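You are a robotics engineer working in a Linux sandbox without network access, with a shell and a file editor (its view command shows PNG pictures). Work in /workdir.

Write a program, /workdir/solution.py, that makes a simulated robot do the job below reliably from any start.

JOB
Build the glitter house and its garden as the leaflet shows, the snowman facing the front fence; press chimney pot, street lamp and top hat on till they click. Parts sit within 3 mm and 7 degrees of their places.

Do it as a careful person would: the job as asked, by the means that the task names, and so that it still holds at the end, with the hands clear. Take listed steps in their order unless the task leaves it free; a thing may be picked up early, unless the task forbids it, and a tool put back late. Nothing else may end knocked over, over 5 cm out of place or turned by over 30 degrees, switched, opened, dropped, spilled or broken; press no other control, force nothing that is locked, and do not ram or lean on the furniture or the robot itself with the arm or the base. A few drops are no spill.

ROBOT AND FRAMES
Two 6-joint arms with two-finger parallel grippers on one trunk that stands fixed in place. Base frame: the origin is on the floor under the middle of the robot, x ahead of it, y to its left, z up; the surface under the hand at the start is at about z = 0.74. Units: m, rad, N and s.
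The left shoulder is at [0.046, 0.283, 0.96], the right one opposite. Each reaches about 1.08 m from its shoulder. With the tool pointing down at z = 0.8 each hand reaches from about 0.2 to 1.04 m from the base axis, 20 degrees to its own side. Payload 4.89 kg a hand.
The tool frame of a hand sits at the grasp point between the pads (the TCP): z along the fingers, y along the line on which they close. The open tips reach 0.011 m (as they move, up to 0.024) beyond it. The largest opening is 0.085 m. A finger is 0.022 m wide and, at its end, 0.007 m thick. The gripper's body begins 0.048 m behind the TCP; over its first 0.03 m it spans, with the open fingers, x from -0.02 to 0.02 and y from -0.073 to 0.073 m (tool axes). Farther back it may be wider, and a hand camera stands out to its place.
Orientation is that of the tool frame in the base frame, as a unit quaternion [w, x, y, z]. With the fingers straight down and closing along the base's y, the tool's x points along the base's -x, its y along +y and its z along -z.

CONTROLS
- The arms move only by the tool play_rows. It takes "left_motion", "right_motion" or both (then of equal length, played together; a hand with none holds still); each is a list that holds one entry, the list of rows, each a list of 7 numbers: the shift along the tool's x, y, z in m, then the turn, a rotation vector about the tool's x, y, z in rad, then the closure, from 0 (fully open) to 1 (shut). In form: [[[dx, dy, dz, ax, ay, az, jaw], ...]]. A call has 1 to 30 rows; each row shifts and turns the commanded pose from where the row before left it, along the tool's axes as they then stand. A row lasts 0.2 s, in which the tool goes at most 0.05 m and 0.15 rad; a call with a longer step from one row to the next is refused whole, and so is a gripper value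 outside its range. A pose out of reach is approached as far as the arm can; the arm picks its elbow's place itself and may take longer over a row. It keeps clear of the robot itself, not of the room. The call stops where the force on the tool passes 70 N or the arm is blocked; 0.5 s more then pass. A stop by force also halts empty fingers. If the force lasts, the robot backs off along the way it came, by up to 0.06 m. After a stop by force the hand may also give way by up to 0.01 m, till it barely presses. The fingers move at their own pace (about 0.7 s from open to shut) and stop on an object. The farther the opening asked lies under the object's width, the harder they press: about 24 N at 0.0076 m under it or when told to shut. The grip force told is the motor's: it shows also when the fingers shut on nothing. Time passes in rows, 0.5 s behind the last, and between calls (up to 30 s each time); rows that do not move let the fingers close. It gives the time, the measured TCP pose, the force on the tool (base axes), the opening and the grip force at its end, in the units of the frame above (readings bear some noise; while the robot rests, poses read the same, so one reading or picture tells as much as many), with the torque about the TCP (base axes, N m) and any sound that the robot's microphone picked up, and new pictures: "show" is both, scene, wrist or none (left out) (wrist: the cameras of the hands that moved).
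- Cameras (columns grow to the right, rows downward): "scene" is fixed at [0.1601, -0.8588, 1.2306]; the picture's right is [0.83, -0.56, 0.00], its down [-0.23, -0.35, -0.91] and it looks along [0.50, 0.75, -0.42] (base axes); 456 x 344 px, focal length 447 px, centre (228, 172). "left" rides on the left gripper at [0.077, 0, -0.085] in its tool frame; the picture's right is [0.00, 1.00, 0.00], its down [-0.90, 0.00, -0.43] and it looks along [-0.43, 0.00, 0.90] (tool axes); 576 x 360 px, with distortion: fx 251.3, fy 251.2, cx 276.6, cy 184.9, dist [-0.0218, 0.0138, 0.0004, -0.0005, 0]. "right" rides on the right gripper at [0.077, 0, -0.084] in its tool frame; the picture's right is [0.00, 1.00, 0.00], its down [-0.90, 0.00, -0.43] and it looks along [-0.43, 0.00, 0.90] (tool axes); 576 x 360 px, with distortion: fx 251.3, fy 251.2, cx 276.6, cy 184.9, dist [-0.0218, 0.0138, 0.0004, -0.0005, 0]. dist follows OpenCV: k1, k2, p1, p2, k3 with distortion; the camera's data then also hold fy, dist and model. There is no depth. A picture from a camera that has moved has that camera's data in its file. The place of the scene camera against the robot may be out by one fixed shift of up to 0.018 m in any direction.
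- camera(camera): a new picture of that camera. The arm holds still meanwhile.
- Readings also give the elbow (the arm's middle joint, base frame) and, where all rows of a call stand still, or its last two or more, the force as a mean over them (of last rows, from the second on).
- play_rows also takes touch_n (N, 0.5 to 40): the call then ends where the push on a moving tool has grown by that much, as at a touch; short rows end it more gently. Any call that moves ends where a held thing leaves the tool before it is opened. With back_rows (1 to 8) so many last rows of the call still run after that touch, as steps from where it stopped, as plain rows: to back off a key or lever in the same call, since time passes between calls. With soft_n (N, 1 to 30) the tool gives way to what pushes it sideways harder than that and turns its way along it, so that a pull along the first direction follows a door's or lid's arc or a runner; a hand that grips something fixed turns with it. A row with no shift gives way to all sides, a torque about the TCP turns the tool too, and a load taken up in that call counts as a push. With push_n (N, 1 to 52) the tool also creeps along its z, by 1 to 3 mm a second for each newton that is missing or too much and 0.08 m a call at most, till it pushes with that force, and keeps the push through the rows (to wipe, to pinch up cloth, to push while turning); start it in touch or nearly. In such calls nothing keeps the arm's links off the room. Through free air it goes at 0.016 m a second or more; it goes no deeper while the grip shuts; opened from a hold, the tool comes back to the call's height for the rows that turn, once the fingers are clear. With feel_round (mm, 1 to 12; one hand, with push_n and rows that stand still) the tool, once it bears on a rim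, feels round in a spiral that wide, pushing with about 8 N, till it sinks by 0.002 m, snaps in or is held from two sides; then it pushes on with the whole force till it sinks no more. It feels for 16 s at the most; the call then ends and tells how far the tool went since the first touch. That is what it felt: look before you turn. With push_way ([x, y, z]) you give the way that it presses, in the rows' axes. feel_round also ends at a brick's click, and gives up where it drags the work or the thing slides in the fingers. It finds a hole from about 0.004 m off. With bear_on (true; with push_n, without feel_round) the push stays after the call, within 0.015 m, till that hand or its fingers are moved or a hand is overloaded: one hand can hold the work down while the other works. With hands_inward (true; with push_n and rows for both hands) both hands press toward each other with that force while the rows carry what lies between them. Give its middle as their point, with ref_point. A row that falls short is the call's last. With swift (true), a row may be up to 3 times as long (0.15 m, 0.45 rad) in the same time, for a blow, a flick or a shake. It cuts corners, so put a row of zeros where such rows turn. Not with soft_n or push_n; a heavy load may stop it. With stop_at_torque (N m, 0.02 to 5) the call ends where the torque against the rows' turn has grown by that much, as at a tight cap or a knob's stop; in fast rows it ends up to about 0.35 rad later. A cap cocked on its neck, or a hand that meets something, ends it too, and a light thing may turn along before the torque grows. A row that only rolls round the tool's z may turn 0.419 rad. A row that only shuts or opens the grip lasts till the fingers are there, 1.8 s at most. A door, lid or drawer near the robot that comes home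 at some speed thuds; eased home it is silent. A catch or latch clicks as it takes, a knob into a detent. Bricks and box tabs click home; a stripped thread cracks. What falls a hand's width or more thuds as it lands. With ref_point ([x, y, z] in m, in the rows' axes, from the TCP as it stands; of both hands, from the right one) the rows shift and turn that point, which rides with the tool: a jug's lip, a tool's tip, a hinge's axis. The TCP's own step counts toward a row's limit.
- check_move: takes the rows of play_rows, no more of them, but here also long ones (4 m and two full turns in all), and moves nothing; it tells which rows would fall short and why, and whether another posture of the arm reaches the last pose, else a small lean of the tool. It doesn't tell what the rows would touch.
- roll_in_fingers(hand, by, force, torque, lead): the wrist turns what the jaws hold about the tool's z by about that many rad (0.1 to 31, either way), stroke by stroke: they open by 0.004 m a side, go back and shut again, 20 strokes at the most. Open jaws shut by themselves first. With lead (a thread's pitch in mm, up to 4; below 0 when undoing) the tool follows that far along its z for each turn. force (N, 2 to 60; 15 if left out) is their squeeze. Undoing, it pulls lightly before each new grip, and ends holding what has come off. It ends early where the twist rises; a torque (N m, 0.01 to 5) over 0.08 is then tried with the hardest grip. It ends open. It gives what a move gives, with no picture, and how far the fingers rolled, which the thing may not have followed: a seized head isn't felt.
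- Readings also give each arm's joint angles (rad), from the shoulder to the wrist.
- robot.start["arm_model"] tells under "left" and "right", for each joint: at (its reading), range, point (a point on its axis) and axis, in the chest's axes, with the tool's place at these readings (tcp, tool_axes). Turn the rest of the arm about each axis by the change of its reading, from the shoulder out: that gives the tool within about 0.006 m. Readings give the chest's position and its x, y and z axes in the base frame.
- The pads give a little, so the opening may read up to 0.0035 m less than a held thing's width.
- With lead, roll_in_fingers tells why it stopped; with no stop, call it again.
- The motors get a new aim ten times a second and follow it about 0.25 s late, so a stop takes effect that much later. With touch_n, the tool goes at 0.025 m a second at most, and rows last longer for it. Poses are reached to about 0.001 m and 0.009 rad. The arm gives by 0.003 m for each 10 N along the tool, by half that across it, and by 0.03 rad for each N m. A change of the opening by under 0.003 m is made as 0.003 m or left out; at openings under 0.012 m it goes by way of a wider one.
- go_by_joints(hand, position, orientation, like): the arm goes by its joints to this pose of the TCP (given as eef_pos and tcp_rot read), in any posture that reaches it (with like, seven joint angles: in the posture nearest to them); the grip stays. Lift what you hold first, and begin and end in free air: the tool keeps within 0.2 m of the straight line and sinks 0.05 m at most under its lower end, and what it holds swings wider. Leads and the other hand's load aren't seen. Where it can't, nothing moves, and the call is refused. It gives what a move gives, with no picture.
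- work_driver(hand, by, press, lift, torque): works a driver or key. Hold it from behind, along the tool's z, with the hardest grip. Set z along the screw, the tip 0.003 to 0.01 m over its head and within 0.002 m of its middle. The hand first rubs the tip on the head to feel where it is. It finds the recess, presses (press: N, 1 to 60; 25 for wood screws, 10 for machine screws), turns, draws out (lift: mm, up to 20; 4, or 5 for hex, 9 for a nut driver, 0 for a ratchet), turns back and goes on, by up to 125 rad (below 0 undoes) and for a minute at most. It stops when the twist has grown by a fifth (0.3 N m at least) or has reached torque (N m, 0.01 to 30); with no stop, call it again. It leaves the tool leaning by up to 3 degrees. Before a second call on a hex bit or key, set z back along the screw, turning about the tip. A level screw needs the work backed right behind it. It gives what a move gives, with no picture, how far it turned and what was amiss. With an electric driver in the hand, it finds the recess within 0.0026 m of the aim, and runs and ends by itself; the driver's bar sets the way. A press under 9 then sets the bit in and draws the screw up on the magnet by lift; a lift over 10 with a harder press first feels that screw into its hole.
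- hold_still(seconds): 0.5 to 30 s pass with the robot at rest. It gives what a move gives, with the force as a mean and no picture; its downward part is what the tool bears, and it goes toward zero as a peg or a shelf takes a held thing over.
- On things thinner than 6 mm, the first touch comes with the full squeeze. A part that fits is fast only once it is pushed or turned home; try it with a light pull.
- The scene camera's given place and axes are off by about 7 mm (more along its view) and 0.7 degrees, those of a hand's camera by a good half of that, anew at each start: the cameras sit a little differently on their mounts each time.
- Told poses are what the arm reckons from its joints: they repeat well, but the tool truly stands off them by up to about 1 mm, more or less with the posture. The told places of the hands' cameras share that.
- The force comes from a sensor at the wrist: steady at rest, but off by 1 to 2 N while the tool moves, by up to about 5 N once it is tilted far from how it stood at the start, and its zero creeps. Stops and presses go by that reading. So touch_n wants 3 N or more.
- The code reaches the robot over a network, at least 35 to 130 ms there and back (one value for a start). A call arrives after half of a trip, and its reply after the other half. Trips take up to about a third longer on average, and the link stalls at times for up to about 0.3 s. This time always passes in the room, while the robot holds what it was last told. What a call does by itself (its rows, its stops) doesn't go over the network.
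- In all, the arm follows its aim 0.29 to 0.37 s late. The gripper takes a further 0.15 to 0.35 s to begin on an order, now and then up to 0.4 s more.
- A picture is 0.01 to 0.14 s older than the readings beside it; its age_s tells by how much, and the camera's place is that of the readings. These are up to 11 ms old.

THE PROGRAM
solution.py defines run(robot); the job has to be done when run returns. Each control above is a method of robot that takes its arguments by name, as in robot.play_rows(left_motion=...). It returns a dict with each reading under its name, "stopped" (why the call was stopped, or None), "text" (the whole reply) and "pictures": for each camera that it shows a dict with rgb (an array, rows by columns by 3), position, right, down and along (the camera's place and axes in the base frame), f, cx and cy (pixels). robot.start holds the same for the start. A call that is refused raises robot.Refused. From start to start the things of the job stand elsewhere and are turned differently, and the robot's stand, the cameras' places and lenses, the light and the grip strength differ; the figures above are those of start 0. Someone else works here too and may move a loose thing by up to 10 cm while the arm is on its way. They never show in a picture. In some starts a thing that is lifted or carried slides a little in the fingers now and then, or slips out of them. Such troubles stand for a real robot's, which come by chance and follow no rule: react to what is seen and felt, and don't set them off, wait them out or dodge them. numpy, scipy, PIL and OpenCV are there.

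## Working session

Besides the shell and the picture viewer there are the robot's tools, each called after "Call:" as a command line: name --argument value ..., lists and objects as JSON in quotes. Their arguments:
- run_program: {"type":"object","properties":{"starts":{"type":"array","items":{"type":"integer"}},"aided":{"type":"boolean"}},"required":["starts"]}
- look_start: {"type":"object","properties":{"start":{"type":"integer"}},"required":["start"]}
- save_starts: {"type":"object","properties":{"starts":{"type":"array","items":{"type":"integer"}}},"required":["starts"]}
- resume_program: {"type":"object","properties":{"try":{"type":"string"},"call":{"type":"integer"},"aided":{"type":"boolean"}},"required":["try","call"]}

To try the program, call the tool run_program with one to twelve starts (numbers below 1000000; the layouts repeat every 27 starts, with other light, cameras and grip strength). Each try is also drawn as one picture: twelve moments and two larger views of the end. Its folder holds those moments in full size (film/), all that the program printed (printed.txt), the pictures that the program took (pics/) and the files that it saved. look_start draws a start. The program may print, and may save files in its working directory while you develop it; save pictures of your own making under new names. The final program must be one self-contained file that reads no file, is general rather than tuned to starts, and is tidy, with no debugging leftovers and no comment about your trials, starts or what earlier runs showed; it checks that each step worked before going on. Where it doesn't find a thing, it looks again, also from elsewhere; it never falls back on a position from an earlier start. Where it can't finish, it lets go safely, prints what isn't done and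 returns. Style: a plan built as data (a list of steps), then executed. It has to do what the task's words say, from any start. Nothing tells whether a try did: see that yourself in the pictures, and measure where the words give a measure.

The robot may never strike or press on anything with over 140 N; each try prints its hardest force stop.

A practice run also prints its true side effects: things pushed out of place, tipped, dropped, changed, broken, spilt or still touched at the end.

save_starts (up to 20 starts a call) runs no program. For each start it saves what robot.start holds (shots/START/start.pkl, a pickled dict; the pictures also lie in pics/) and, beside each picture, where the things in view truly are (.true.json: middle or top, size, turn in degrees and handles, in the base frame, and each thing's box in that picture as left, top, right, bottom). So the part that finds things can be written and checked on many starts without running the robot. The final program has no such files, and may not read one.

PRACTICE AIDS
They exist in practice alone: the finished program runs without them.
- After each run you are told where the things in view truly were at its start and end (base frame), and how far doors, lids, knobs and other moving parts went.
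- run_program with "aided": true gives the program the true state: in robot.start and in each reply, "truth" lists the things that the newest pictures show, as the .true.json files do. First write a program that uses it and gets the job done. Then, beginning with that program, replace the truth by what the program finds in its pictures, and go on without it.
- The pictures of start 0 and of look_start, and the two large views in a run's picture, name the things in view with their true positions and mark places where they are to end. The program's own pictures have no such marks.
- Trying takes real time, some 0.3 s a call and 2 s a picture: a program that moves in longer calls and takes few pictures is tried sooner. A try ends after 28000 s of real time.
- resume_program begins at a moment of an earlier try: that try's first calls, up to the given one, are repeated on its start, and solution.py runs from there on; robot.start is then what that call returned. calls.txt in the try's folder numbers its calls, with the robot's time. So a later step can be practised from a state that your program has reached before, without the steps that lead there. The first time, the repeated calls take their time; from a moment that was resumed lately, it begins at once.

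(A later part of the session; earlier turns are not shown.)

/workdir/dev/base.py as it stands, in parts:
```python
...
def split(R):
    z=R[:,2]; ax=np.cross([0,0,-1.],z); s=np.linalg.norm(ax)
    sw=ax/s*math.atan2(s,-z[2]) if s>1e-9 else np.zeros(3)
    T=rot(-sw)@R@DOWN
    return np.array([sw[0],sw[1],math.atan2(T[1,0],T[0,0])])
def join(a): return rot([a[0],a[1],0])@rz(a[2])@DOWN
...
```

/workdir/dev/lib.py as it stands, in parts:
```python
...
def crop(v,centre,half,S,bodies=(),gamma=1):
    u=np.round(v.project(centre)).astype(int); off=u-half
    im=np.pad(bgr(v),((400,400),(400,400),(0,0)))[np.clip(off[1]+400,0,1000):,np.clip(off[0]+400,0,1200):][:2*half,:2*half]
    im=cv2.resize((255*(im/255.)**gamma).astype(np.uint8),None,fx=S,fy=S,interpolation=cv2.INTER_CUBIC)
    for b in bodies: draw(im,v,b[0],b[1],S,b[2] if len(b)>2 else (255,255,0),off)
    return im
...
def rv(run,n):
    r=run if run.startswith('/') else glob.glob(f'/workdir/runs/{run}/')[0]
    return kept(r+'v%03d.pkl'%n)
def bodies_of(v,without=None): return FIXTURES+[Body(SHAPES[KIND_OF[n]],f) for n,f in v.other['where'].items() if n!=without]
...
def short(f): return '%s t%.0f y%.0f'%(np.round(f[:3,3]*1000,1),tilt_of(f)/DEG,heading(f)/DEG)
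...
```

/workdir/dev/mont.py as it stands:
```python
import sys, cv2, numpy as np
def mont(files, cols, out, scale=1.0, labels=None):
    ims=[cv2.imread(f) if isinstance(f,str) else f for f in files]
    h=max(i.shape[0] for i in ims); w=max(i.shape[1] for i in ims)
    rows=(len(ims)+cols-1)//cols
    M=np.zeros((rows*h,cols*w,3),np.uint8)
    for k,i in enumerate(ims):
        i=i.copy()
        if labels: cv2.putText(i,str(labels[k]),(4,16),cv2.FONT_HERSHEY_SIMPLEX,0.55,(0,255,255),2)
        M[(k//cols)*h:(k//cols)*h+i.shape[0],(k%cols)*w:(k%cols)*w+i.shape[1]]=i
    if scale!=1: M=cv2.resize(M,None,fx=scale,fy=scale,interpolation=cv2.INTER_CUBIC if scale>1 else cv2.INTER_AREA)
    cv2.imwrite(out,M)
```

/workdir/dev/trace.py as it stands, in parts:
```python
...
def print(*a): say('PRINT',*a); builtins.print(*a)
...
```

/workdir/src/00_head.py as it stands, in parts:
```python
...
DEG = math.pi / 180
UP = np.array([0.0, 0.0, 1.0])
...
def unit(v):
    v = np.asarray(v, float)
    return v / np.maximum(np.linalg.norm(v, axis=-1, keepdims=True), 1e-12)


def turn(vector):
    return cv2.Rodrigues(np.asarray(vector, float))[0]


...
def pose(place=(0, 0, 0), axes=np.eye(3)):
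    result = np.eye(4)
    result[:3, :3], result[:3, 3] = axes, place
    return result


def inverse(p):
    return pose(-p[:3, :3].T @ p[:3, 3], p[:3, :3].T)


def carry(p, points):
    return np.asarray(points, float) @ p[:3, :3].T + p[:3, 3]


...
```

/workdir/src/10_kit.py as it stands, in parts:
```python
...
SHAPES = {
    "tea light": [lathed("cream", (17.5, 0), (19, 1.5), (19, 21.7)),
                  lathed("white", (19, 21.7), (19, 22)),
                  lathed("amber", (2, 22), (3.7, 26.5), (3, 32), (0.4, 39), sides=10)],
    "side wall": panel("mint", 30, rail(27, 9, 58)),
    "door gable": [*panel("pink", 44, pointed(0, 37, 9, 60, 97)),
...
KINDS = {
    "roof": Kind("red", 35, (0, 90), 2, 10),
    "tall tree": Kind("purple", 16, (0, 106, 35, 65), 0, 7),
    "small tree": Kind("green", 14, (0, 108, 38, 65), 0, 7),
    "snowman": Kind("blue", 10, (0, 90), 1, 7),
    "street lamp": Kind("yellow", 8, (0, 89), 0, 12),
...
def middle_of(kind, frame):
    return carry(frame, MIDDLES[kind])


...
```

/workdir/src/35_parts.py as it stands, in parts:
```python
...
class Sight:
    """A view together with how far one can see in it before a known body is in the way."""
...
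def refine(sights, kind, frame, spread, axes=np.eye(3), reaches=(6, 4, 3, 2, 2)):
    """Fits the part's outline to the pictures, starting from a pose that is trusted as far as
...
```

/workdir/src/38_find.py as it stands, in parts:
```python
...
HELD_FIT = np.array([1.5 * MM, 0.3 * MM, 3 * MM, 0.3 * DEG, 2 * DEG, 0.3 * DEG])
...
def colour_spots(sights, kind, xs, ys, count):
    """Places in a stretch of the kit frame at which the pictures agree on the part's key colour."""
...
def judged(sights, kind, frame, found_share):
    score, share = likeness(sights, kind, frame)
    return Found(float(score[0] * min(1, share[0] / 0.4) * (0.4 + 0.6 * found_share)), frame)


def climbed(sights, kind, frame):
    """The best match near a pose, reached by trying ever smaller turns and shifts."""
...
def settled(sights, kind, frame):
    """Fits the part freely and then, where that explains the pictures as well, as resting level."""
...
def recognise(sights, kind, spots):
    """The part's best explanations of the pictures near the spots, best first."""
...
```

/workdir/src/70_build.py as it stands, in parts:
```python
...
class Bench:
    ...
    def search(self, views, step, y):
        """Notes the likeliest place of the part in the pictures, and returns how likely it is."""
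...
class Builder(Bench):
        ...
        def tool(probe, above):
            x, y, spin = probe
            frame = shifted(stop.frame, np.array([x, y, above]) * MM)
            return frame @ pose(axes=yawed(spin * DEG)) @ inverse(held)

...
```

View /workdir/v/a.png

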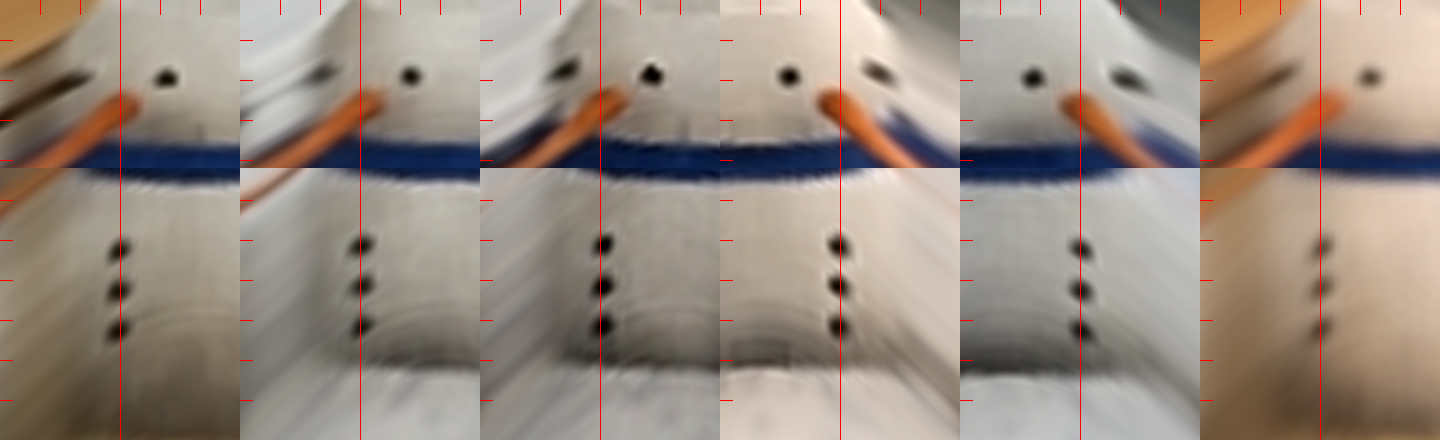

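```bash
cd /workdir; for s in 9 8; do echo "--- $s"; sed -n '/inspect/,$p' runs/026_start$s/log.txt | cut -c1-150 | head -30; done; grep -h "inspect" runs/026_*/log.txt | sed 's/.*inspect //' | awk '{n=$1; i=2; if ($2!~/^[0-9]/){n=$1"_"$2;i=3}; a[n]=a[n]" "$i} END{for(k in a)print k,a[k]}'
```

```text
--- 9
[713 1596 2010] inspect door gable 0.25 True [10.9 30.3 -9. ] t0 y-0
[713 1596 2011] inspect back gable 0.02 True [70. 30. -9.] t0 y-0
[713 1596 2012] inspect roof 0.65 True [41.  30.2 40.3] t1 y-0
[713 1596 2014] inspect chimney pot 0.56 True [ 40.8  30.4 112. ] t1 y-2
[713 1596 2015] inspect tall tree 0.77 True [ 65.2 -50.3  -9. ] t0 y93
[713 1596 2016] inspect back tree 0.80 True [  64.8 -109.9   -9. ] t0 y49
[713 1596 2016] inspect left tree 0.71 True [-2.7 96.3 -9. ] t0 y-58
[713 1596 2017] inspect street lamp 0.46 True [-27.1 -13.8  -0. ] t0 y3
[713 1596 2019] inspect snowman 0.45 True [ -2.6 -75.8  -9. ] t0 y-2
[713 1596 2019] inspect top hat 0.66 True [ -2.9 -75.9  41.9] t1 y3
[713 1596 2020] inspect gate 0.71 True [-62.9  30.1  -9. ] t0 y-0
[713 1596 2021] inspect right fence 0.42 True [-63. -83.  -9.] t0 y0
[713 1596 2023] inspect middle fence 0.40 True [-63.1 -24.1  -9. ] t0 y0
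[713 1596 2024] inspect left fence 0.44 True [-63.   83.9  -9. ] t0 y-0
[713 1596 2025] inspect side fence 0.39 True [ -27.3 -126.9   -9. ] t0 y90
[713 1596 2025] == STEP back gable
[721 1631 2051] close v166 back gable 0.37 [48.5 38.5 -7.9] t33 y-15 err [ 4.7  3.6 -6.6] tilt 33.0/0.0 yaw -14.9
[721 1631 2057] PRINT back gable: there is no room to take it
[730 1660 2083] close v169 back gable NONE
[730 1660 2083] PRINT back gable: it is not where it was last seen
[736 1672 2096] search v171 back gable 0.13 None
[745 1697 2119] search v174 back gable 0.18 [167.5 266.3  -2.6] t30 y140
[751 1720 2137] close v178 back gable NONE
[751 1720 2140] search v174 back gable 0.17 [167.  282.8  -3.4] t26 y-127
[756 1736 2152] close v180 back gable NONE
[758 1741 2157] search v182 back gable 0.37 [ 130.8 -586.6   -3.8] t4 y23
[758 1741 2158] PRINT back gable: the left hand cannot get a view of the back gable
[758 1741 2158] PRINT back gable: the left hand cannot get a view of the back gable
[758 1741 2158] PRINT back gable: the left hand cannot get a view of the back gable
[758 1741 2158] PRINT back gable: the left hand cannot get a view of the back gable
--- 8
[938 2355 2823] inspect door gable 0.31 True [10.5 29.5 -9. ] t0 y-0
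[938 2355 2824] inspect roof 0.63 True [40.4 29.1 40.7] t1 y-0
[938 2355 2824] inspect chimney pot 0.57 True [ 40.2  29.4 111.9] t0 y0
[938 2355 2825] inspect tall tree 0.82 True [ 64.5 -50.4  -9. ] t0 y93
[938 2355 2825] inspect back tree 0.79 True [  64.4 -110.8   -9. ] t0 y49
[938 2355 2826] inspect left tree 0.68 True [-4.1 95.4 -9. ] t0 y-42
[938 2355 2826] inspect street lamp 0.45 True [-27.8 -14.5  -0. ] t0 y31
[938 2355 2828] inspect snowman 0.44 True [ -3.7 -76.6  -9. ] t0 y3
[938 2355 2828] inspect top hat 0.68 True [ -3.9 -76.6  42.3] t2 y4
[938 2355 2829] inspect gate 0.70 True [-63.6  29.9  -9. ] t0 y0
[938 2355 2830] inspect right fence 0.43 True [-63.5 -83.5  -9. ] t0 y0
[938 2355 2831] inspect middle fence 0.44 False [-63.6 -27.9  -3.2] t13 y0
[938 2355 2832] inspect left fence 0.43 True [-63.6  83.7  -9. ] t0 y-0
[938 2355 2834] inspect side fence 0.44 True [ -27.7 -127.3   -9. ] t0 y90
[938 2355 2834] == STEP middle fence
[941 2377 2850] CONTRADICTS v260 middle fence
[947 2386 2870] search v261 middle fence 0.18 [-65.  -78.2 -17.6] t30 y178
[952 2412 2891] close v264 middle fence NONE
[952 2412 2904] search v261 middle fence 0.17 [-64.  -23.9  -9. ] t0 y0
[957 2437 2920] close v266 middle fence 0.49 [-63.4 -27.8  -3.1] t12 y0 err [ 0.7 -0.9 -0.6] tilt 12.1/13.0 yaw 0.2
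[962 2448 2930] close v268 middle fence 0.51 [-63.6 -27.5  -3.4] t12 y0 err [ 0.2 -0.8 -0.9] tilt 11.8/13.0 yaw 0.3
[964 2448 2933] move 0.9 take 0.3 lean 18 open 17 leave 0.4 lean 30 open 15 to [-64. -24.  -9.] t0 y180
[972 2467 2949] picked gap 4.8 f 28
[976 2471 2954] inhand v271 fence 0.00 moved [-0.  0. -0.] | prior err [ 0.1 -1.4 -0.3] tilt 0.2/1.0 yaw 0.2 | fit err [ 0.1 -1.4 -0.3] tilt 0.2/1.0 y
[979 2477 2962]   touch [-0.2 -0.3  7. ] [-0.8 -0.3 -1.7]
[980 2478 2967]   push 8 [ 0.  -0.4  6.7] [-1.7  2.2  6.7]
[981 2481 2975]   stopped stopped in row 5 (left hand): it sank and bears again, or is held from two sides; the commanded pose is now the measured one
[982 2482 2978]   push 10 feel_round [-0.5 -0.7 -1.3] [-0.3 -0.7 -1.5]
[990 2499 2992] close v272 middle fence 0.44 [-64.2 -24.5  -9. ] t0 y0 err [ 0.1 -0.7 -0.1] tilt 0.0/0.0 yaw 0.1
[991 2505 2995] PRINT The house and its garden are built.
side_fence  0.34 0.51 0.45 0.38 0.40 0.49 0.44 0.39
snowman  0.50 0.48 0.45 0.44 0.44 0.52 0.44 0.45
back_gable  0.02
back_tree  0.78 0.81 0.76 0.74 0.83 0.83 0.79 0.80
gate  0.75 0.75 0.74 0.71 0.74 0.74 0.70 0.71
chimney_pot  0.56 0.57 0.60 0.53 0.58 0.61 0.57 0.56
tall_tree  0.81 0.80 0.79 0.77 0.78 0.80 0.82 0.77
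middle_fence  0.31 0.38 0.41 0.35 0.40 0.43 0.44 0.40
left_tree  0.83 0.72 0.72 0.76 0.71 0.72 0.68 0.71
door_gable  0.55 0.32 0.32 0.36 0.32 0.38 0.31 0.25
right_fence  0.34 0.48 0.48 0.38 0.37 0.50 0.43 0.42
street_lamp  0.48 0.47 0.47 0.49 0.47 0.47 0.45 0.46
roof  0.70 0.64 0.66 0.60 0.66 0.67 0.63 0.65
left_fence  0.30 0.39 0.41 0.32 0.40 0.42 0.43 0.44
top_hat  0.77 0.71 0.72 0.60 0.73 0.74 0.68 0.66
```

```bash
cd /workdir; sed -n '/STEP gate/,/inspect/p' runs/026_start8/log.txt | cut -c1-190 | grep -v -E "search|CONTRA|NONE"
```

```text
[713 1796 2204] == STEP gate
[734 1862 2271] close v202 side fence 0.62 [ 75.2 379.4 -13. ] t0 y-0 err [-0.2 -1.6 -0.1] tilt 0.0/0.0 yaw 0.1
[739 1874 2280] close v204 gate 0.64 [-64.8 201.9 -13. ] t0 y-0 err [ 0.1 -1.2  0.7] tilt 0.0/0.0 yaw 0.1
[741 1874 2281] move 0.4 take 0.1 lean 0 open 23 leave 0.2 lean 0 open 21 to [-64.  30.  -9.] t0 y0
[747 1887 2293] picked gap 4.8 f 28
[751 1891 2298] inhand v207 gate 0.48 moved [-0.   0.1 -0.5] | prior err [-0.1 -1.  -0.4] tilt 0.2/0.0 yaw 0.2 | fit err [-0.1 -1.  -0.9] tilt 0.2/0.0 yaw 0.2
[754 1897 2307]   touch [ 0.2 -0.4 -0.2] [ 0.5 -0.7 -0.3]
[761 1912 2321] close v208 gate 0.65 [-63.6  30.   -9. ] t0 y-0 err [ 0.5 -1.2  0.7] tilt 0.0/0.0 yaw 0.1
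[761 1912 2321] == STEP right fence
[801 2051 2474] close v226 side fence 0.62 [ 75.6 379.7 -13. ] t0 y-0 err [ 0.2 -1.3 -0.1] tilt 0.0/0.0 yaw 0.1
[806 2062 2483] close v228 right fence 0.45 [-64.6 295.1 -13. ] t0 y0 err [ 0.1 -1.1 -0.1] tilt 0.0/0.0 yaw 0.1
[808 2062 2485] move 0.4 take 0.1 lean 0 open 23 leave 0.2 lean 0 open 21 to [-64. -83.  -9.] t0 y0
[814 2074 2495] picked gap 4.8 f 27
[818 2084 2506] inhand v231 fence 0.00 moved [-0.  0. -8.] | prior err [-0.2  1.8  0.3] tilt 0.3/0.0 yaw 0.2 | fit err [-0.2  1.8 -7.7] tilt 0.3/0.0 yaw 0.2
[821 2089 2514]   touch [0.7 0.2 9.5] [ 0.1 -1.  -0.2]
[822 2091 2519]   push 8 [0.9 0.1 9.4] [-1.3  0.7  6.4]
[823 2097 2537]   stopped stopped in row 5 (left hand): it sank and bears again, or is held from two sides; the commanded pose is now the measured one
[824 2098 2541]   push 10 feel_round [-0.8  2.7 -0.2] [-0.1 -1.4 -0.9]
[831 2114 2556] close v232 right fence 0.50 [-64.1 -82.8  -9. ] t0 y0 err [ 0.3 -1.  -0.1] tilt 0.0/0.0 yaw 0.1
[831 2114 2556] == STEP middle fence
[838 2132 2573] close v235 middle fence 0.46 [  5.3 379.4 -13. ] t0 y0 err [-0.1 -1.7 -0. ] tilt 0.0/0.0 yaw 0.1
[840 2132 2576] move 0.6 take 0.2 lean 20 open 23 leave 0.2 lean 20 open 21 to [-64. -24.  -9.] t0 y180
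[847 2152 2590] picked gap 4.8 f 28
[852 2163 2603] inhand v238 fence 0.00 moved [-0.1 -0.  -8.4] | prior err [ 0.8  2.  -0.3] tilt 0.1/0.0 yaw -0.1 | fit err [ 0.7  2.  -8.7] tilt 0.2/0.0 yaw -0.1
[855 2168 2614]   touch [ 0.1 -0.1 15.1] [ 0.  -1.  -1.7]
[856 2169 2619]   push 8 [-0.1 -0.2  9.2] [-1.5  1.4  9.2]
[864 2185 2638] close v239 middle fence 0.25 [-61.1 -26.6  -8.9] t9 y7 err [ 4.2 -1.1 -6.1] tilt 8.7/13.0 yaw 7.3
[864 2185 2638] == STEP left fence
[871 2206 2657] close v242 left fence 0.56 [-64.6 379.8 -13. ] t0 y-0 err [-0.  -1.4 -0.1] tilt 0.0/0.0 yaw 0.1
[873 2206 2659] move 0.4 take 0.1 lean 0 open 23 leave 0.2 lean 0 open 21 to [-64.  84.  -9.] t0 y0
[880 2225 2674] picked gap 4.8 f 27
[884 2230 2680] inhand v245 fence 0.00 moved [ -0.   0. -12.] | prior err [ 0.3 -1.3  0.6] tilt 0.1/0.0 yaw -0.0 | fit err [  0.2  -1.3 -11.4] tilt 0.1/0.0 yaw -0.0
[887 2237 2690]   touch [ 0.1 -0.1 -0.2] [-0.2 -1.1 -0.3]
[894 2252 2704] close v246 left fence 0.57 [-64.  84.  -9.] t0 y-0 err [ 0.1 -1.2 -0.1] tilt 0.0/0.0 yaw 0.1
[894 2252 2704] == STEP side fence
[901 2270 2719] close v249 side fence 0.56 [ 75.4 379.5 -13. ] t0 y-0 err [-0.  -1.5 -0.1] tilt 0.0/0.0 yaw 0.1
[903 2270 2720] move 0.3 take 0.1 lean 10 open 23 leave 0.1 lean 10 open 21 to [ -28. -127.   -9.] t0 y90
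[910 2290 2738] picked gap 4.8 f 28
[914 2300 2749] inhand v252 fence 0.00 moved [ 0. -0. -8.] | prior err [-2.2  1.1  0.3] tilt 0.2/0.0 yaw -0.1 | fit err [-2.2  1.1 -7.6] tilt 0.2/0.0 yaw -0.1
[917 2306 2758]   touch [-0.7  0.5  9.1] [-0.4 -0.5 -0.6]
[918 2307 2763]   push 8 [-0.7  0.3  9.1] [-4.2  1.8  7.9]
[919 2313 2781]   stopped stopped in row 5 (left hand): it sank and bears again, or is held from two sides; the commanded pose is now the measured one
[920 2314 2784]   push 10 feel_round [-1.5  1.2  0.1] [-0.5 -0.7 -0.8]
[927 2330 2800] close v253 side fence 0.38 [ -27.9 -127.3   -9. ] t0 y90 err [ 0.5 -0.4 -0.1] tilt 0.0/0.0 yaw 0.1
[938 2355 2823] inspect door gable 0.31 True [10.5 29.5 -9. ] t0 y-0
```

```bash
cd /workdir; cat > dev/slides.py <<'E'
import re,sys,glob,numpy as np
np.set_printoptions(suppress=True,precision=1)
for r in sorted(glob.glob(f'/workdir/runs/{sys.argv[1]}*/'),key=lambda r:int(r[:-1].split('start')[1])):
    o=[];e=None
    for l in open(r+'log.txt'):
        m=re.search(r'close v\d+ ([a-z ]+) .*err \[(.*?)\]',l)
        if m: e=np.array(m[2].split(),float); name=m[1]
        m=re.search(r'inhand (v\d+) ([a-z ]+) (\S+) moved \[(.*?)\] \| prior err \[(.*?)\] tilt (\S+)',l)
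        if m and e is not None:
            d=np.array(m[5].split(),float)-e
            if np.linalg.norm(d)>2: o.append('%s %s %s t%s'%(m[1],name,-d,m[6]))
    print(r.split('/')[-2],' | '.join(o))
E
python3 dev/slides.py 026; sed -n '/STEP top hat/,/STEP gate/p' runs/026_start4/log.txt | cut -c1-150
```

```text
026_start2 v61 door gable [-0.6 -0.1 -3.5] t0.2/0.0 | v96 back tree [ 0.7  1.  -3.8] t0.2/0.0 | v145 middle fence [-1.4  2.  -0.2] t0.1/1.0 | v152 left fence [-0.9  2.2 -0.1] t0.2/0.0
026_start3 v39 right wall [ 1.7  1.1 -0.1] t0.1/0.0 | v46 left wall [1.9 0.7 0.4] t0.0/0.0 | v136 gate [-0.2  3.2  0.3] t0.1/0.0 | v143 right fence [-0.2  3.1  0.1] t0.2/0.0
026_start4 v37 right wall [-1.6 -1.6 -0.1] t0.2/0.0 | v44 left wall [-2.  -1.2  0.6] t0.1/0.0 | v139 right fence [ 1.6 -3.2 -0.2] t0.4/0.0 | v146 middle fence [-0.3 -2.   0.1] t0.1/0.0 | v153 left fence [-0.3 -2.3 -0.2] t0.2/0.0
026_start8 v64 right wall [-1.6 -1.4 -4.4] t0.2/1.0 | v86 left wall [-1.4 -1.6 -0. ] t0.1/0.0 | v231 right fence [ 0.3 -2.9 -0.4] t0.3/0.0 | v238 middle fence [-0.9 -3.7  0.3] t0.1/0.0 | v252 side fence [ 2.2 -2.6 -0.4] t0.2/0.0
026_start9 v129 gate [ 1.7 -1.3 -0.3] t0.1/1.0
026_start11 v83 chimney pot [-0.   1.8  1.7] t0.3/2.0
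026_start12 v54 back gable [ -0.3   0.9 -16.7] t0.3/0.0 | v66 roof [-0.4  0.2 -9.5] t0.3/0.0 | v140 middle fence [-0.1  3.1  0.4] t0.1/0.0 | v147 left fence [-0.   3.2 -0.2] t0.3/0.0
026_start16 v81 left wall [2.1 0.8 0.2] t0.3/0.0 | v193 gate [ 2.  -0.   0.2] t0.0/0.0 | v200 right fence [ 1.6  1.8 -0.1] t0.4/0.0 | v207 middle fence [ 2.   0.2 -0.2] t0.1/1.0
[468 1105 1368] == STEP top hat
[477 1128 1385] close v119 top hat 0.40 [ 111.9 -327.4   -5.6] t177 y180 -
[477 1128 1387] PRINT top hat: there is no room to take it
[486 1148 1403] close v122 top hat 0.39 [ 112.1 -326.5  -19. ] t14 y-0 -
[488 1148 1406] move 1.0 take 0.2 lean 7 open 34 leave 0.2 lean 20 open 32 to [ -3.5 -75.1  42. ] t0 y0
[496 1166 1421] picked gap 15.7 f 20
[500 1172 1429] inhand v125 top hat 0.57 moved [ 0.4 -0.   1.8] | prior - | fit -
[503 1177 1438]   touch [-0.4 -0.   7.4] [-1.3 -0.1  0.4]
[507 1183 1449]   touch [-1.5 -1.7  7.8] [-1.1 -0.7  1.2]
[511 1189 1459]   touch [-2.1  0.1  8. ] [-1.3 -0.1  1. ]
[515 1195 1470]   touch [-1.1  1.3  7.7] [-1.1 -0.9  0.2]
[519 1200 1481]   touch [0.9 1.4 7.1] [-1.2 -0.4  0.6]
[523 1206 1493]   touch [ 1.9 -0.   6.7] [-0.8  0.   0.3]
[527 1212 1504]   touch [ 0.8 -1.4  7. ] [-1.2 -0.7  0.2]
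[531 1218 1515]   touch [-2.5 -1.8  8.2] [-0.7 -0.4  1.2]
[535 1224 1526]   touch [-2.5  1.5  8.2] [-1.5 -0.5  0.7]
[539 1230 1537]   touch [-0.   3.6  7.5] [-0.7 -0.3  0.3]
[543 1237 1548]   touch [2.4 1.2 6.5] [-0.7 -0.4  0.5]
[547 1243 1559]   touch [ 2.2 -1.   6.6] [-1.2 -0.4  0.5]
[551 1249 1570]   touch [-0.3 -2.7  7.7] [-0.8 -0.6  0.4]
[555 1255 1580]   touch [-2.4 -2.8  8.1] [-0.7 -0.7  0.7]
[559 1261 1592]   touch [-4.   0.4  8.7] [-1.  -0.4  0.4]
[563 1267 1603]   touch [-1.9  3.5  8.3] [-1.1 -0.7  0.9]
[567 1273 1615]   touch [1.6 3.6 6.8] [-1.1 -1.  -0.2]
[571 1280 1630]   touch [ 3.9 -0.   1.3] [-0.7  0.   0.2]
[572 1282 1636]   push 8 [ 3.7 -0.2  0.2] [-0.6  0.   7.4]
[573 1283 1641]   heard snap
[573 1283 1641]   push 13 [ 3.8  0.1 -1.6] [-1.9  0.2 12.1]
[581 1300 1658] close v126 top hat 0.79 [ -3.5 -75.4  42.3] t0 y1 -
[581 1300 1658] == STEP gate
```

```bash
cd /workdir/dev; cat > g4.py <<'E'
from lib import *
R='026_start4'; a=[];b=[]
for n in (119,120,122,123,125):
    v=rv(R,n); f=rv(R,124).other['where']['top hat'] if n<125 else pickle.load(open(f'/workdir/runs/{R}/h125.pkl','rb'))[1]
    a.append(crop(v,middle_of('top hat',f),36 if n<125 else 72,4 if n<125 else 2,gamma=0.6)); b.append(crop(v,middle_of('top hat',f),36 if n<125 else 72,4 if n<125 else 2,[(SHAPES['top hat'],f)],gamma=0.6))
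cv2.imwrite('/workdir/v/a.png',np.vstack([np.hstack(a),np.hstack(b)]))
E
./py g4.py
```

```text
(no output)
```

View /workdir/v/a.png

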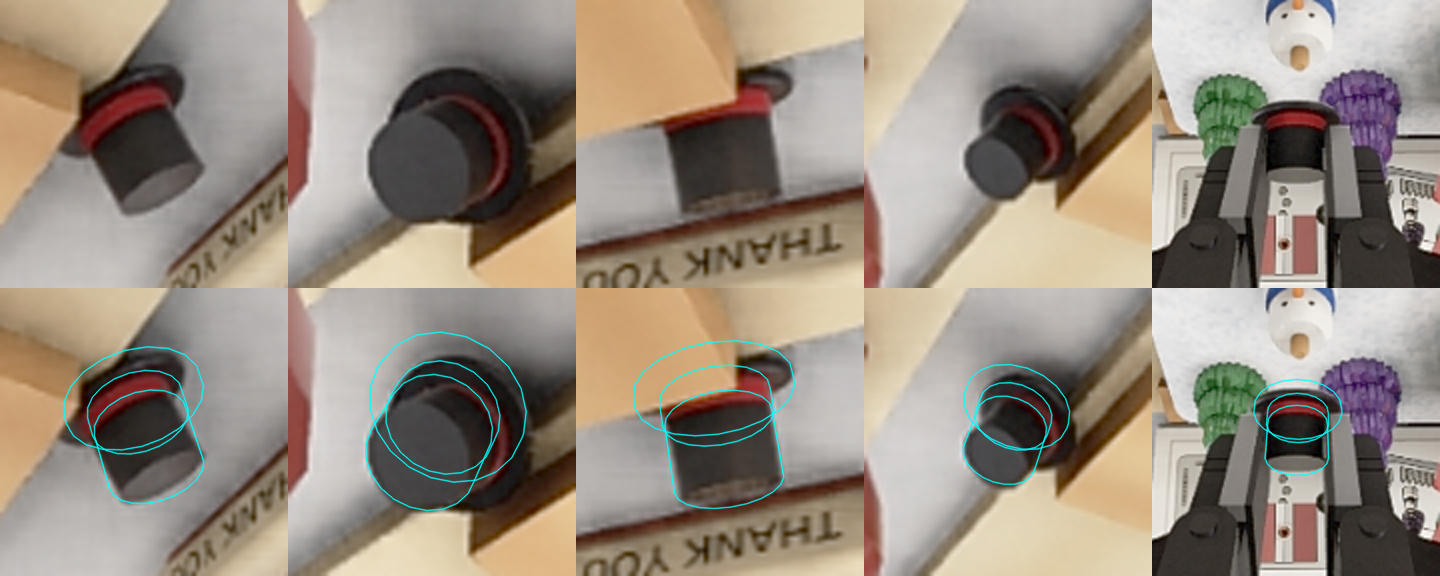

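```bash
cd /workdir/dev; cat > g5.py <<'E'
from lib import *
R='026_start4'
for tilts in ((0,105,180),(0,105,180,35)):
  KINDS['top hat']=KINDS['top hat']._replace(tilts=tilts)
  for n in (119,122):
    vs=[rv(R,n),rv(R,n+1)]; S=[Sight(v,bodies_of(v,'top hat')) for v in vs]; g=vs[0].other['where']['top hat']
    x,y,_=middle_of('top hat',g); t=time.time()
    spots=colour_spots(S,'top hat',(x-.05,x+.05),(y-.05,y+.05),1)
    F=recognise(S,'top hat',spots)
    print(tilts,n,'%.1fs'%(time.time()-t),' | '.join('%.2f %s'%(f.score,short(f.frame)) for f in F[:3]))
    t=time.time(); f=settled(S,'top hat',climbed(S,'top hat',F[0].frame)); print('   climbed %.1fs %.2f'%(time.time()-t,f.score),short(f.frame))
v=rv(R,125); f=pickle.load(open(f'/workdir/runs/{R}/h125.pkl','rb'))[1]; s=Sight(v,bodies_of(v)); kind='top hat'
closing=v.tool[:3,1]; axes = np.stack([unit(np.cross(closing, UP)), closing, unit(UP - closing * closing[2])], 1)
for a in (-30,-20,-10,0,10,20,30):
    m=middle_of(kind,f); sp=turn(closing*a*DEG); g=pose(m-sp@m,sp)@f
    r=judged([s],kind,*refine([s],kind,g,HELD_FIT*[1,1,1,1,3,1],axes,reaches=(4,3,2,2))); print(a,'%.2f'%r.score,short(r.frame),short(f))
E
./py g5.py
```

```text
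(0, 105, 180) 119 0.3s 0.40 [ 111.9 -327.4   -7.1] t177 y180 | 0.33 [ 114.9 -328.7  -20.1] t5 y1 | 0.32 [ 120.7 -327.6   -1. ] t105 y-20
   climbed 0.2s 0.37 [ 111.3 -326.8   -6. ] t180 y175
(0, 105, 180) 122 0.3s 0.39 [ 112.1 -326.5  -19.2] t14 y-0 | 0.33 [ 113.3 -329.5   -6. ] t180 y-179 | 0.32 [ 113.7 -338.4   -8.1] t102 y-94
   climbed 0.2s 0.58 [ 108.9 -325.7  -16.9] t29 y3
(0, 105, 180, 35) 119 0.4s 0.66 [ 108.4 -325.5  -16.8] t32 y-1 | 0.40 [ 111.9 -327.4   -7.1] t177 y180 | 0.37 [ 110.4 -329.6  -15.2] t35 y59
   climbed 0.2s 0.66 [ 108.5 -325.5  -16.8] t32 y-8
(0, 105, 180, 35) 122 0.4s 0.59 [ 108.8 -325.6  -16.9] t29 y2 | 0.52 [ 109.4 -326.3  -16.9] t28 y57 | 0.46 [ 109.1 -323.2  -17.3] t28 y-59
   climbed 0.2s 0.60 [ 108.8 -325.6  -16.9] t29 y14
-30 0.33 [  0.4 -75.   72. ] t31 y-0 [ -3.8 -75.   70.4] t0 y-0
-20 0.32 [ -0.9 -75.1  71.1] t21 y-0 [ -3.8 -75.   70.4] t0 y-0
-10 0.50 [ -2.3 -75.1  72.7] t8 y-0 [ -3.8 -75.   70.4] t0 y-0
0 0.56 [ -3.6 -75.1  72.2] t1 y-0 [ -3.8 -75.   70.4] t0 y-0
10 0.82 [ -5.3 -75.   70.9] t15 y-0 [ -3.8 -75.   70.4] t0 y-0
20 0.78 [ -6.3 -75.1  71.3] t19 y-0 [ -3.8 -75.   70.4] t0 y-0
30 0.65 [ -7.1 -75.   71.4] t22 y-0 [ -3.8 -75.   70.4] t0 y-0
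```

```bash
cd /workdir; grep -B4 -A4 -E "left the (left|right) hand" runs/0*/log.txt | cut -c6-190 | head -90
```

```text
017_start0/log.txt-[519 1119 1391]   free [ 0.  -0.3 -0.3] [ 0.6 -1.6  1.2]
017_start0/log.txt-[521 1124 1399]   free [-0.4  0.1 -0.2] [ 0.5 -1.   0.2]
017_start0/log.txt-[521 1124 1399] picked gap 46.0
017_start0/log.txt-[523 1126 1405]   stopped stopped in row 5 (left hand): the held thing left the tool; the commanded pose is now the measured one
017_start0/log.txt:[524 1127 1406] PRINT gate: the part left the left hand
017_start0/log.txt-[532 1140 1424] search v123 gate 0.76 [-19.8  73.7   2.6] t90 y-112
017_start0/log.txt-[537 1154 1439] close v126 gate 0.78 [-20.4  73.7   2.5] t90 y-112 err [0.3 1.2 0.3] tilt 90.0/90.0 yaw 90.0
017_start0/log.txt-[537 1154 1441] move 3.9 take 0.6 lean 40 open 54 leave 0.5 lean 50 open 62 to [-64.  30.  -9.] t0 y180
017_start0/log.txt-[543 1167 1454]   free [-0.1 -0.3 -0.6] [-2.  -2.   0.5]

017_start1/log.txt-[351 722 901]   free [ 0.2  0.3 -0.4] [-0.2  0.   0.7]
017_start1/log.txt-[353 726 908]   free [ 0.1  0.5 -0.4] [-0.4  0.  -0.4]
017_start1/log.txt-[353 726 908] picked gap 36.4
017_start1/log.txt-[355 731 917]   stopped stopped in row 19 (right hand): the held thing left the tool; the commanded pose is now the measured one
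017_start1/log.txt:[356 732 919] PRINT tall tree: the part left the right hand
017_start1/log.txt-[366 753 946] search v82 tall tree 0.65 [  69.1 -196.3  -11.6] t35 y63
017_start1/log.txt-[371 766 963] close v86 tall tree 0.82 [  69.3 -194.   -11.5] t34 y67 err [-0.1 -0.5 -1.5] tilt 33.5/34.0
017_start1/log.txt-[371 766 968] move 1.3 take 0.1 lean 14 open 55 leave 0.3 lean 20 open 53 to [ 64. -50.  -9.] t0 y90
017_start1/log.txt-[375 782 981]   free [ 0.2 -0.6 -0.2] [0.3 0.3 0. ]

024_start1/log.txt-[328 698 820] close v79 back tree 0.82 [-126.  -363.8  -13. ] t0 y-6 err [-0.2 -1.  -0.3] tilt 0.0/0.0
024_start1/log.txt-[330 698 826] move 1.0 take 0.1 lean 0 open 51 leave 0.1 lean 0 open 49 to [  64. -110.   -9.] t0 y45
024_start1/log.txt-[336 717 841] picked gap 32.8 f 24
024_start1/log.txt-[338 722 848]   stopped stopped in row 11 (right hand): the held thing left the tool; the commanded pose is now the measured one
024_start1/log.txt:[339 723 849] PRINT back tree: the part left the right hand
024_start1/log.txt-[347 736 864] search v83 back tree 0.81 [  24.3 -160.5  -13. ] t0 y-1
024_start1/log.txt-[353 758 883] close v86 back tree 0.75 [  25.6 -160.3  -13. ] t0 y-6 err [-0.3 -0.5 -0.3] tilt 0.0/0.0
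024_start1/log.txt-[355 758 890] move 1.1 take 0.1 lean 0 open 51 leave 0.1 lean 0 open 49 to [  64. -110.   -9.] t0 y45
024_start1/log.txt-[361 775 902] picked gap 32.8 f 24

025_start13/log.txt-[77 174 263] DROPPED right fence [-66.1 189.5  62.5] t180 y90
025_start13/log.txt-[79 174 264] move 0.4 take 0.1 lean 0 open 23 leave 0.2 lean 0 open 21 to [-64. -24.  -9.] t0 y0
025_start13/log.txt-[87 186 278] picked gap 4.9 f 28
025_start13/log.txt-[88 187 280]   stopped stopped in row 5 (left hand): the held thing left the tool; the commanded pose is now the measured one
025_start13/log.txt:[89 188 282] trouble the part left the left hand
025_start13/log.txt-[91 188 283] move 0.4 take 0.1 lean 0 open 23 leave 0.2 lean 0 open 21 to [-64.  84.  -9.] t0 y0
025_start13/log.txt-[97 197 293] picked gap 4.9 f 28
025_start13/log.txt-[100 205 307] DROPPED left fence [-65.2 102.1  66.6] t180 y-123
025_start13/log.txt-[102 205 308] move 0.3 take 0.1 lean 0 open 23 leave 0.1 lean 0 open 21 to [ -28. -127.   -9.] t0 y-90

025_start5/log.txt-[84 202 279] DROPPED right fence [-64.7 100.   64.9] t180 y166
025_start5/log.txt-[86 202 281] move 0.4 take 0.1 lean 0 open 23 leave 0.2 lean 0 open 21 to [-64. -24.  -9.] t0 y0
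025_start5/log.txt-[92 213 294] picked gap 4.8 f 22
025_start5/log.txt-[93 215 297]   stopped stopped in row 2 (left hand): the held thing left the tool; the commanded pose is now the measured one
025_start5/log.txt:[94 216 298] trouble the part left the left hand
025_start5/log.txt-[96 216 299] move 0.4 take 0.1 lean 0 open 23 leave 0.2 lean 0 open 21 to [-64.  84.  -9.] t0 y0
025_start5/log.txt-[102 231 316] picked gap 4.8 f 22
025_start5/log.txt-[106 237 327] DROPPED left fence [ -9.6 280.8 111.2] t180 y-90
025_start5/log.txt-[108 237 328] move 0.3 take 0.1 lean 0 open 23 leave 0.1 lean 0 open 21 to [ -28. -127.   -9.] t0 y-90

026_start12/log.txt-[330 706 908] close v77 tall tree 0.78 [  75.8 -339.8  -13. ] t0 y2 err [ 0.2  0.5 -0.5] tilt 0.0/0.0
026_start12/log.txt-[332 706 911] move 1.0 take 0.1 lean 0 open 55 leave 0.2 lean 0 open 53 to [ 64. -50.  -9.] t0 y90
026_start12/log.txt-[338 723 926] picked gap 36.7 f 27
026_start12/log.txt-[340 728 931]   stopped stopped in row 13 (right hand): the held thing left the tool; the commanded pose is now the measured one
026_start12/log.txt:[341 729 931] PRINT tall tree: the part left the right hand
026_start12/log.txt-[351 750 952] search v81 tall tree 0.78 [ 64.2 -49.8  -9. ] t0 y5
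026_start12/log.txt-[356 762 965] close v85 tall tree 0.86 [ 64.5 -49.6  -9. ] t0 y3 err [ 0.3  0.7 -0.5] tilt 0.0/0.0
026_start12/log.txt-[356 762 965] == STEP back tree
026_start12/log.txt-[363 777 979] close v88 back tree 0.71 [  17.3 -391.1    8.3] t108 y93 err [-0.6  0.1 -0.7] tilt 108.0/108.0

026_start3/log.txt-[610 1389 1711] close v147 middle fence 0.60 [  4.1 380.1 -13. ] t0 y0 err [-0.3  1.7 -0.2] tilt 0.0/0.0 yaw -0.1
026_start3/log.txt-[612 1389 1717] move 0.6 take 0.2 lean 20 open 23 leave 0.2 lean 20 open 21 to [-64. -24.  -9.] t0 y-0
026_start3/log.txt-[619 1409 1732] picked gap 5.2 f 40
026_start3/log.txt-[620 1411 1734]   stopped stopped in row 4 (left hand): the held thing left the tool; the commanded pose is now the measured one
026_start3/log.txt:[621 1412 1735] PRINT middle fence: the part left the left hand
026_start3/log.txt-[631 1434 1773] search v151 middle fence 0.44 [  4.  380.3 -13. ] t0 y-0
026_start3/log.txt-[637 1469 1800] close v155 middle fence 0.59 [  4.  380.4 -13. ] t0 y-0 err [-0.4  2.  -0.1] tilt 0.0/0.0 yaw -0.1
026_start3/log.txt-[642 1479 1810] close v157 middle fence 0.63 [  4.1 380.2 -13. ] t0 y-0 err [-0.3  1.8 -0.2] tilt 0.0/0.0 yaw -0.1
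026_start3/log.txt-[644 1479 1813] move 0.7 take 0.2 lean 30 open 23 leave 0.3 lean 30 open 21 to [-64. -24.  -9.] t0 y180
```

```bash
cd /workdir; sed -n '/STEP back gable/,/STEP chimney/p' runs/026_start12/log.txt | cut -c1-190; sed -n '/STEP chimney/,/STEP tall/p' runs/026_start11/log.txt | cut -c1-190
```

```text
[180 420 568] == STEP back gable
[187 437 583] close v51 back gable 0.59 [ 74.7 201.8 -13. ] t0 y0 err [0.  0.8 0.3] tilt 0.0/0.0 yaw -0.2
[189 437 585] move 0.3 take 0.1 lean 0 open 23 leave 0.2 lean 0 open 21 to [70. 30. -9.] t0 y0
[196 458 603] picked gap 4.7 f 32
[206 472 624] inhand v54 back gable 0.65 moved [  0.    0.1 -12.1] | prior err [ 0.3 -0.1 17. ] tilt 0.3/0.0 yaw -0.2 | fit err [ 0.3 -0.1  4.9] tilt 0.4/0.0 yaw -0.2
[209 475 630]   touch [ 0.1 -0.1 24.4] [ 0.2 -0.8  1. ]
[210 477 634]   push 8 [ 0.2 -0.3 24.2] [-1.6 -0.6  8.2]
[211 480 641]   stopped stopped in row 5 (left hand): it sank and bears again, or is held from two sides; the commanded pose is now the measured one
[212 481 644]   push 10 feel_round [-0.2 -0.1 16.4] [ 0.2 -0.3  0.8]
[213 482 648] PRINT back gable: the left hand cannot reach its goal
[221 500 664] close v56 back gable 0.63 [ 74.6 202.  -13. ] t0 y0 err [-0.1  0.9  0.3] tilt 0.0/0.0 yaw -0.2
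[223 500 665] move 0.3 take 0.1 lean 0 open 23 leave 0.2 lean 0 open 21 to [70. 30. -9.] t0 y0
[229 511 676] picked gap 5.1 f 32
[233 517 683] inhand v59 back gable 0.75 moved [-0.2  0.2 -0.3] | prior err [0.1 1.1 0.6] tilt 0.2/0.0 yaw -0.2 | fit err [-0.1  1.3  0.3] tilt 0.4/0.0 yaw -0.3
[234 519 686]   free [ 3.9 -0.2 12.1] [0.  0.1 0.3]
[238 525 697]   touch [ 0.4  0.1 -0.2] [ 0.5 -0.3  0. ]
[245 540 712] close v60 back gable 0.58 [70.1 30.4 -9. ] t0 y-0 err [-0.2  1.4  0.3] tilt 0.0/0.0 yaw -0.2
[245 540 712] == STEP roof
[253 563 732] close v63 roof 0.81 [  74.2 -236.8  -13. ] t0 y-3 err [-0.3  0.5 -0.4] tilt 0.0/0.0 yaw 0.5
[255 563 734] move 0.4 take 0.1 lean 0 open 40 leave 0.2 lean 0 open 38 to [40.  30.  40.8] t0 y0
[262 580 748] picked gap 21.8 f 34
[266 586 757] inhand v66 roof 0.79 moved [ 0.1 -0.2 -9.2] | prior err [0.1 0.3 9.1] tilt 0.3/0.0 yaw -0.2 | fit err [ 0.1  0.1 -0. ] tilt 2.0/0.0 yaw -0.2
[269 592 767]   touch [-0.3  0.   9.7] [-0.7  0.2  0.1]
[273 597 777]   touch [0.6 0.1 9.4] [-0.8  0.7 -0.1]
[277 602 786]   touch [-1.1  0.3 17.5] [-0.9  0.5  0.3]
[281 608 797]   touch [-0.  -0.2  9.4] [-0.4  0.5  0.1]
[288 621 811] close v67 roof 0.77 [40.4 29.8 40.5] t1 y-0 err [ 0.3  0.7 -0.9] tilt 0.8/0.0 yaw -0.4
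[288 621 811] == STEP chimney pot
[264 633 783] == STEP chimney pot
[273 652 800] close v75 chimney pot 0.59 [ 102.5 -450.5  -13.9] t89 y-44 err [-0.1  0.2  2.2] tilt 89.1/90.0
[275 652 805] move 1.9 take 1.0 lean 15 open 22 leave 0.2 lean 0 open 32 to [-110.1 -186.    -2.2] t90 y90
[283 671 820] picked gap 15.9 f 38
[287 679 833] inhand v78 chimney pot 0.56 moved [-0.  -0.3 -1. ] | prior err [-0.   0.1  2.3] tilt 90.1/91.0 | fit err [-0.  -0.2  1.3] tilt 90.1/91.0
[290 685 841]   touch [ 0.2 -0.  -2.4] [-0.2  0.1  0.7]
[299 704 859] close v80 chimney pot 0.52 [-110.3 -185.9   -4.9] t89 y-17 err [0.1 0.6 2.2] tilt 89.3/90.0
[301 704 861] move 2.0 take 0.4 lean 29 open 33 leave 0.9 lean 60 open 31 to [ 40.4  30.5 110.4] t0 y-90
[307 716 871] picked gap 14.8 f 35
[312 730 887] inhand v83 chimney pot 0.46 moved [-0.1  0.8  2.2] | prior err [ 0.1 -1.2  0.5] tilt 0.3/2.0 | fit err [ 0.  -0.4  2.7] tilt 0.1/2.0
[315 736 896]   touch [-0.1  0.2  8.1] [ 0.6 -0.5  0.5]
[319 741 906]   touch [-0.6 -0.5  7.8] [ 0.1 -0.1  1.1]
[323 747 915]   touch [-1.3  0.3  8.1] [ 0.7 -0.6  0.5]
[327 753 924]   touch [-1.   2.   8.1] [ 0.2 -0.5  0.1]
[331 759 934]   touch [1.1 2.4 8.2] [ 0.3 -0.8  0.4]
[335 764 943]   touch [1.5 0.4 8.2] [ 0.3 -0.1  0.8]
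[339 771 953]   touch [ 0.6 -1.5  2.6] [ 0.5 -0.8  0.9]
[340 773 958]   push 8 [ 1.1 -1.7  2. ] [-0.3 -1.3  7.2]
[341 774 963]   heard snap
[341 774 963]   push 13 [ 0.8 -1.8  0.8] [-0.3 -3.3 12.7]
[349 791 979] close v84 chimney pot 0.57 [ 40.8  30.4 112. ] t1 y-91 err [-1.1  1.1  1.1] tilt 0.9/0.0
[349 791 979] == STEP tall tree
```

```bash
cd /workdir; sed -n '195,208p' runs/026_start12/calls.txt | cut -c1-260; ls runs/026_start12 | grep -v -E "^[vh][0-9]|state_"
```

```text
195 455.7 s play_rows
196 458.4 s play_rows
197 459.9 s play_rows
198 461.7 s play_rows
199 463.8 s play_rows
200 464.6 s play_rows
201 465.5 s play_rows
202 467.6 s play_rows
203 468.6 s play_rows
204 470.7 s play_rows
205 471.7 s play_rows
206 471.8 s camera
207 472.7 s play_rows
208 474.3 s play_rows
calls.txt
film
film.png
log.txt
pics
printed.txt
solution.py
```

```bash
cd /workdir/dev; cat > g6.py <<'E'
from lib import *
R='026_start11'; a=[];b=[]
for n in (75,76,80,81,83):
    v=rv(R,n); f=rv(R,77 if n<80 else 82).other['where']['chimney pot'] if n<83 else pickle.load(open(f'/workdir/runs/{R}/h083.pkl','rb'))[1]
    print(n,[(t['centre'],t['size'],t['tilt']) for t in v.other['truth'] if t['name']=='chimney pot'],carry(inverse(v.other['base']),middle_of('chimney pot',f))*1000,inverse(v.other['base'])[:3,3]*1000)
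    a.append(crop(v,middle_of('chimney pot',f),28 if n<83 else 56,5 if n<83 else 2.5,gamma=0.8)); b.append(crop(v,middle_of('chimney pot',f),28 if n<83 else 56,5 if n<83 else 2.5,[(SHAPES['chimney pot'],f)],gamma=0.8))
cv2.imwrite('/workdir/v/a.png',np.vstack([np.hstack(a),np.hstack(b)]))
E
./py g6.py
```

```text
75 [([0.614, -0.398, 0.747], [0.015, 0.015, 0.016], 90)] [ 613.856 -397.771  749.207] [510.226  60.619 762.998]
76 [([0.614, -0.398, 0.747], [0.015, 0.015, 0.016], 90)] [ 613.856 -397.771  749.207] [510.226  60.619 762.998]
80 [([0.408, -0.126, 0.756], [0.015, 0.015, 0.016], 90)] [ 408.089 -125.373  758.234] [510.226  60.619 762.998]
81 [([0.408, -0.126, 0.756], [0.015, 0.015, 0.016], 90)] [ 408.089 -125.373  758.234] [510.226  60.619 762.998]
83 [([0.55, 0.092, 0.909], [0.015, 0.015, 0.016], 2)] [550.126  90.778 909.463] [510.226  60.619 762.998]
```

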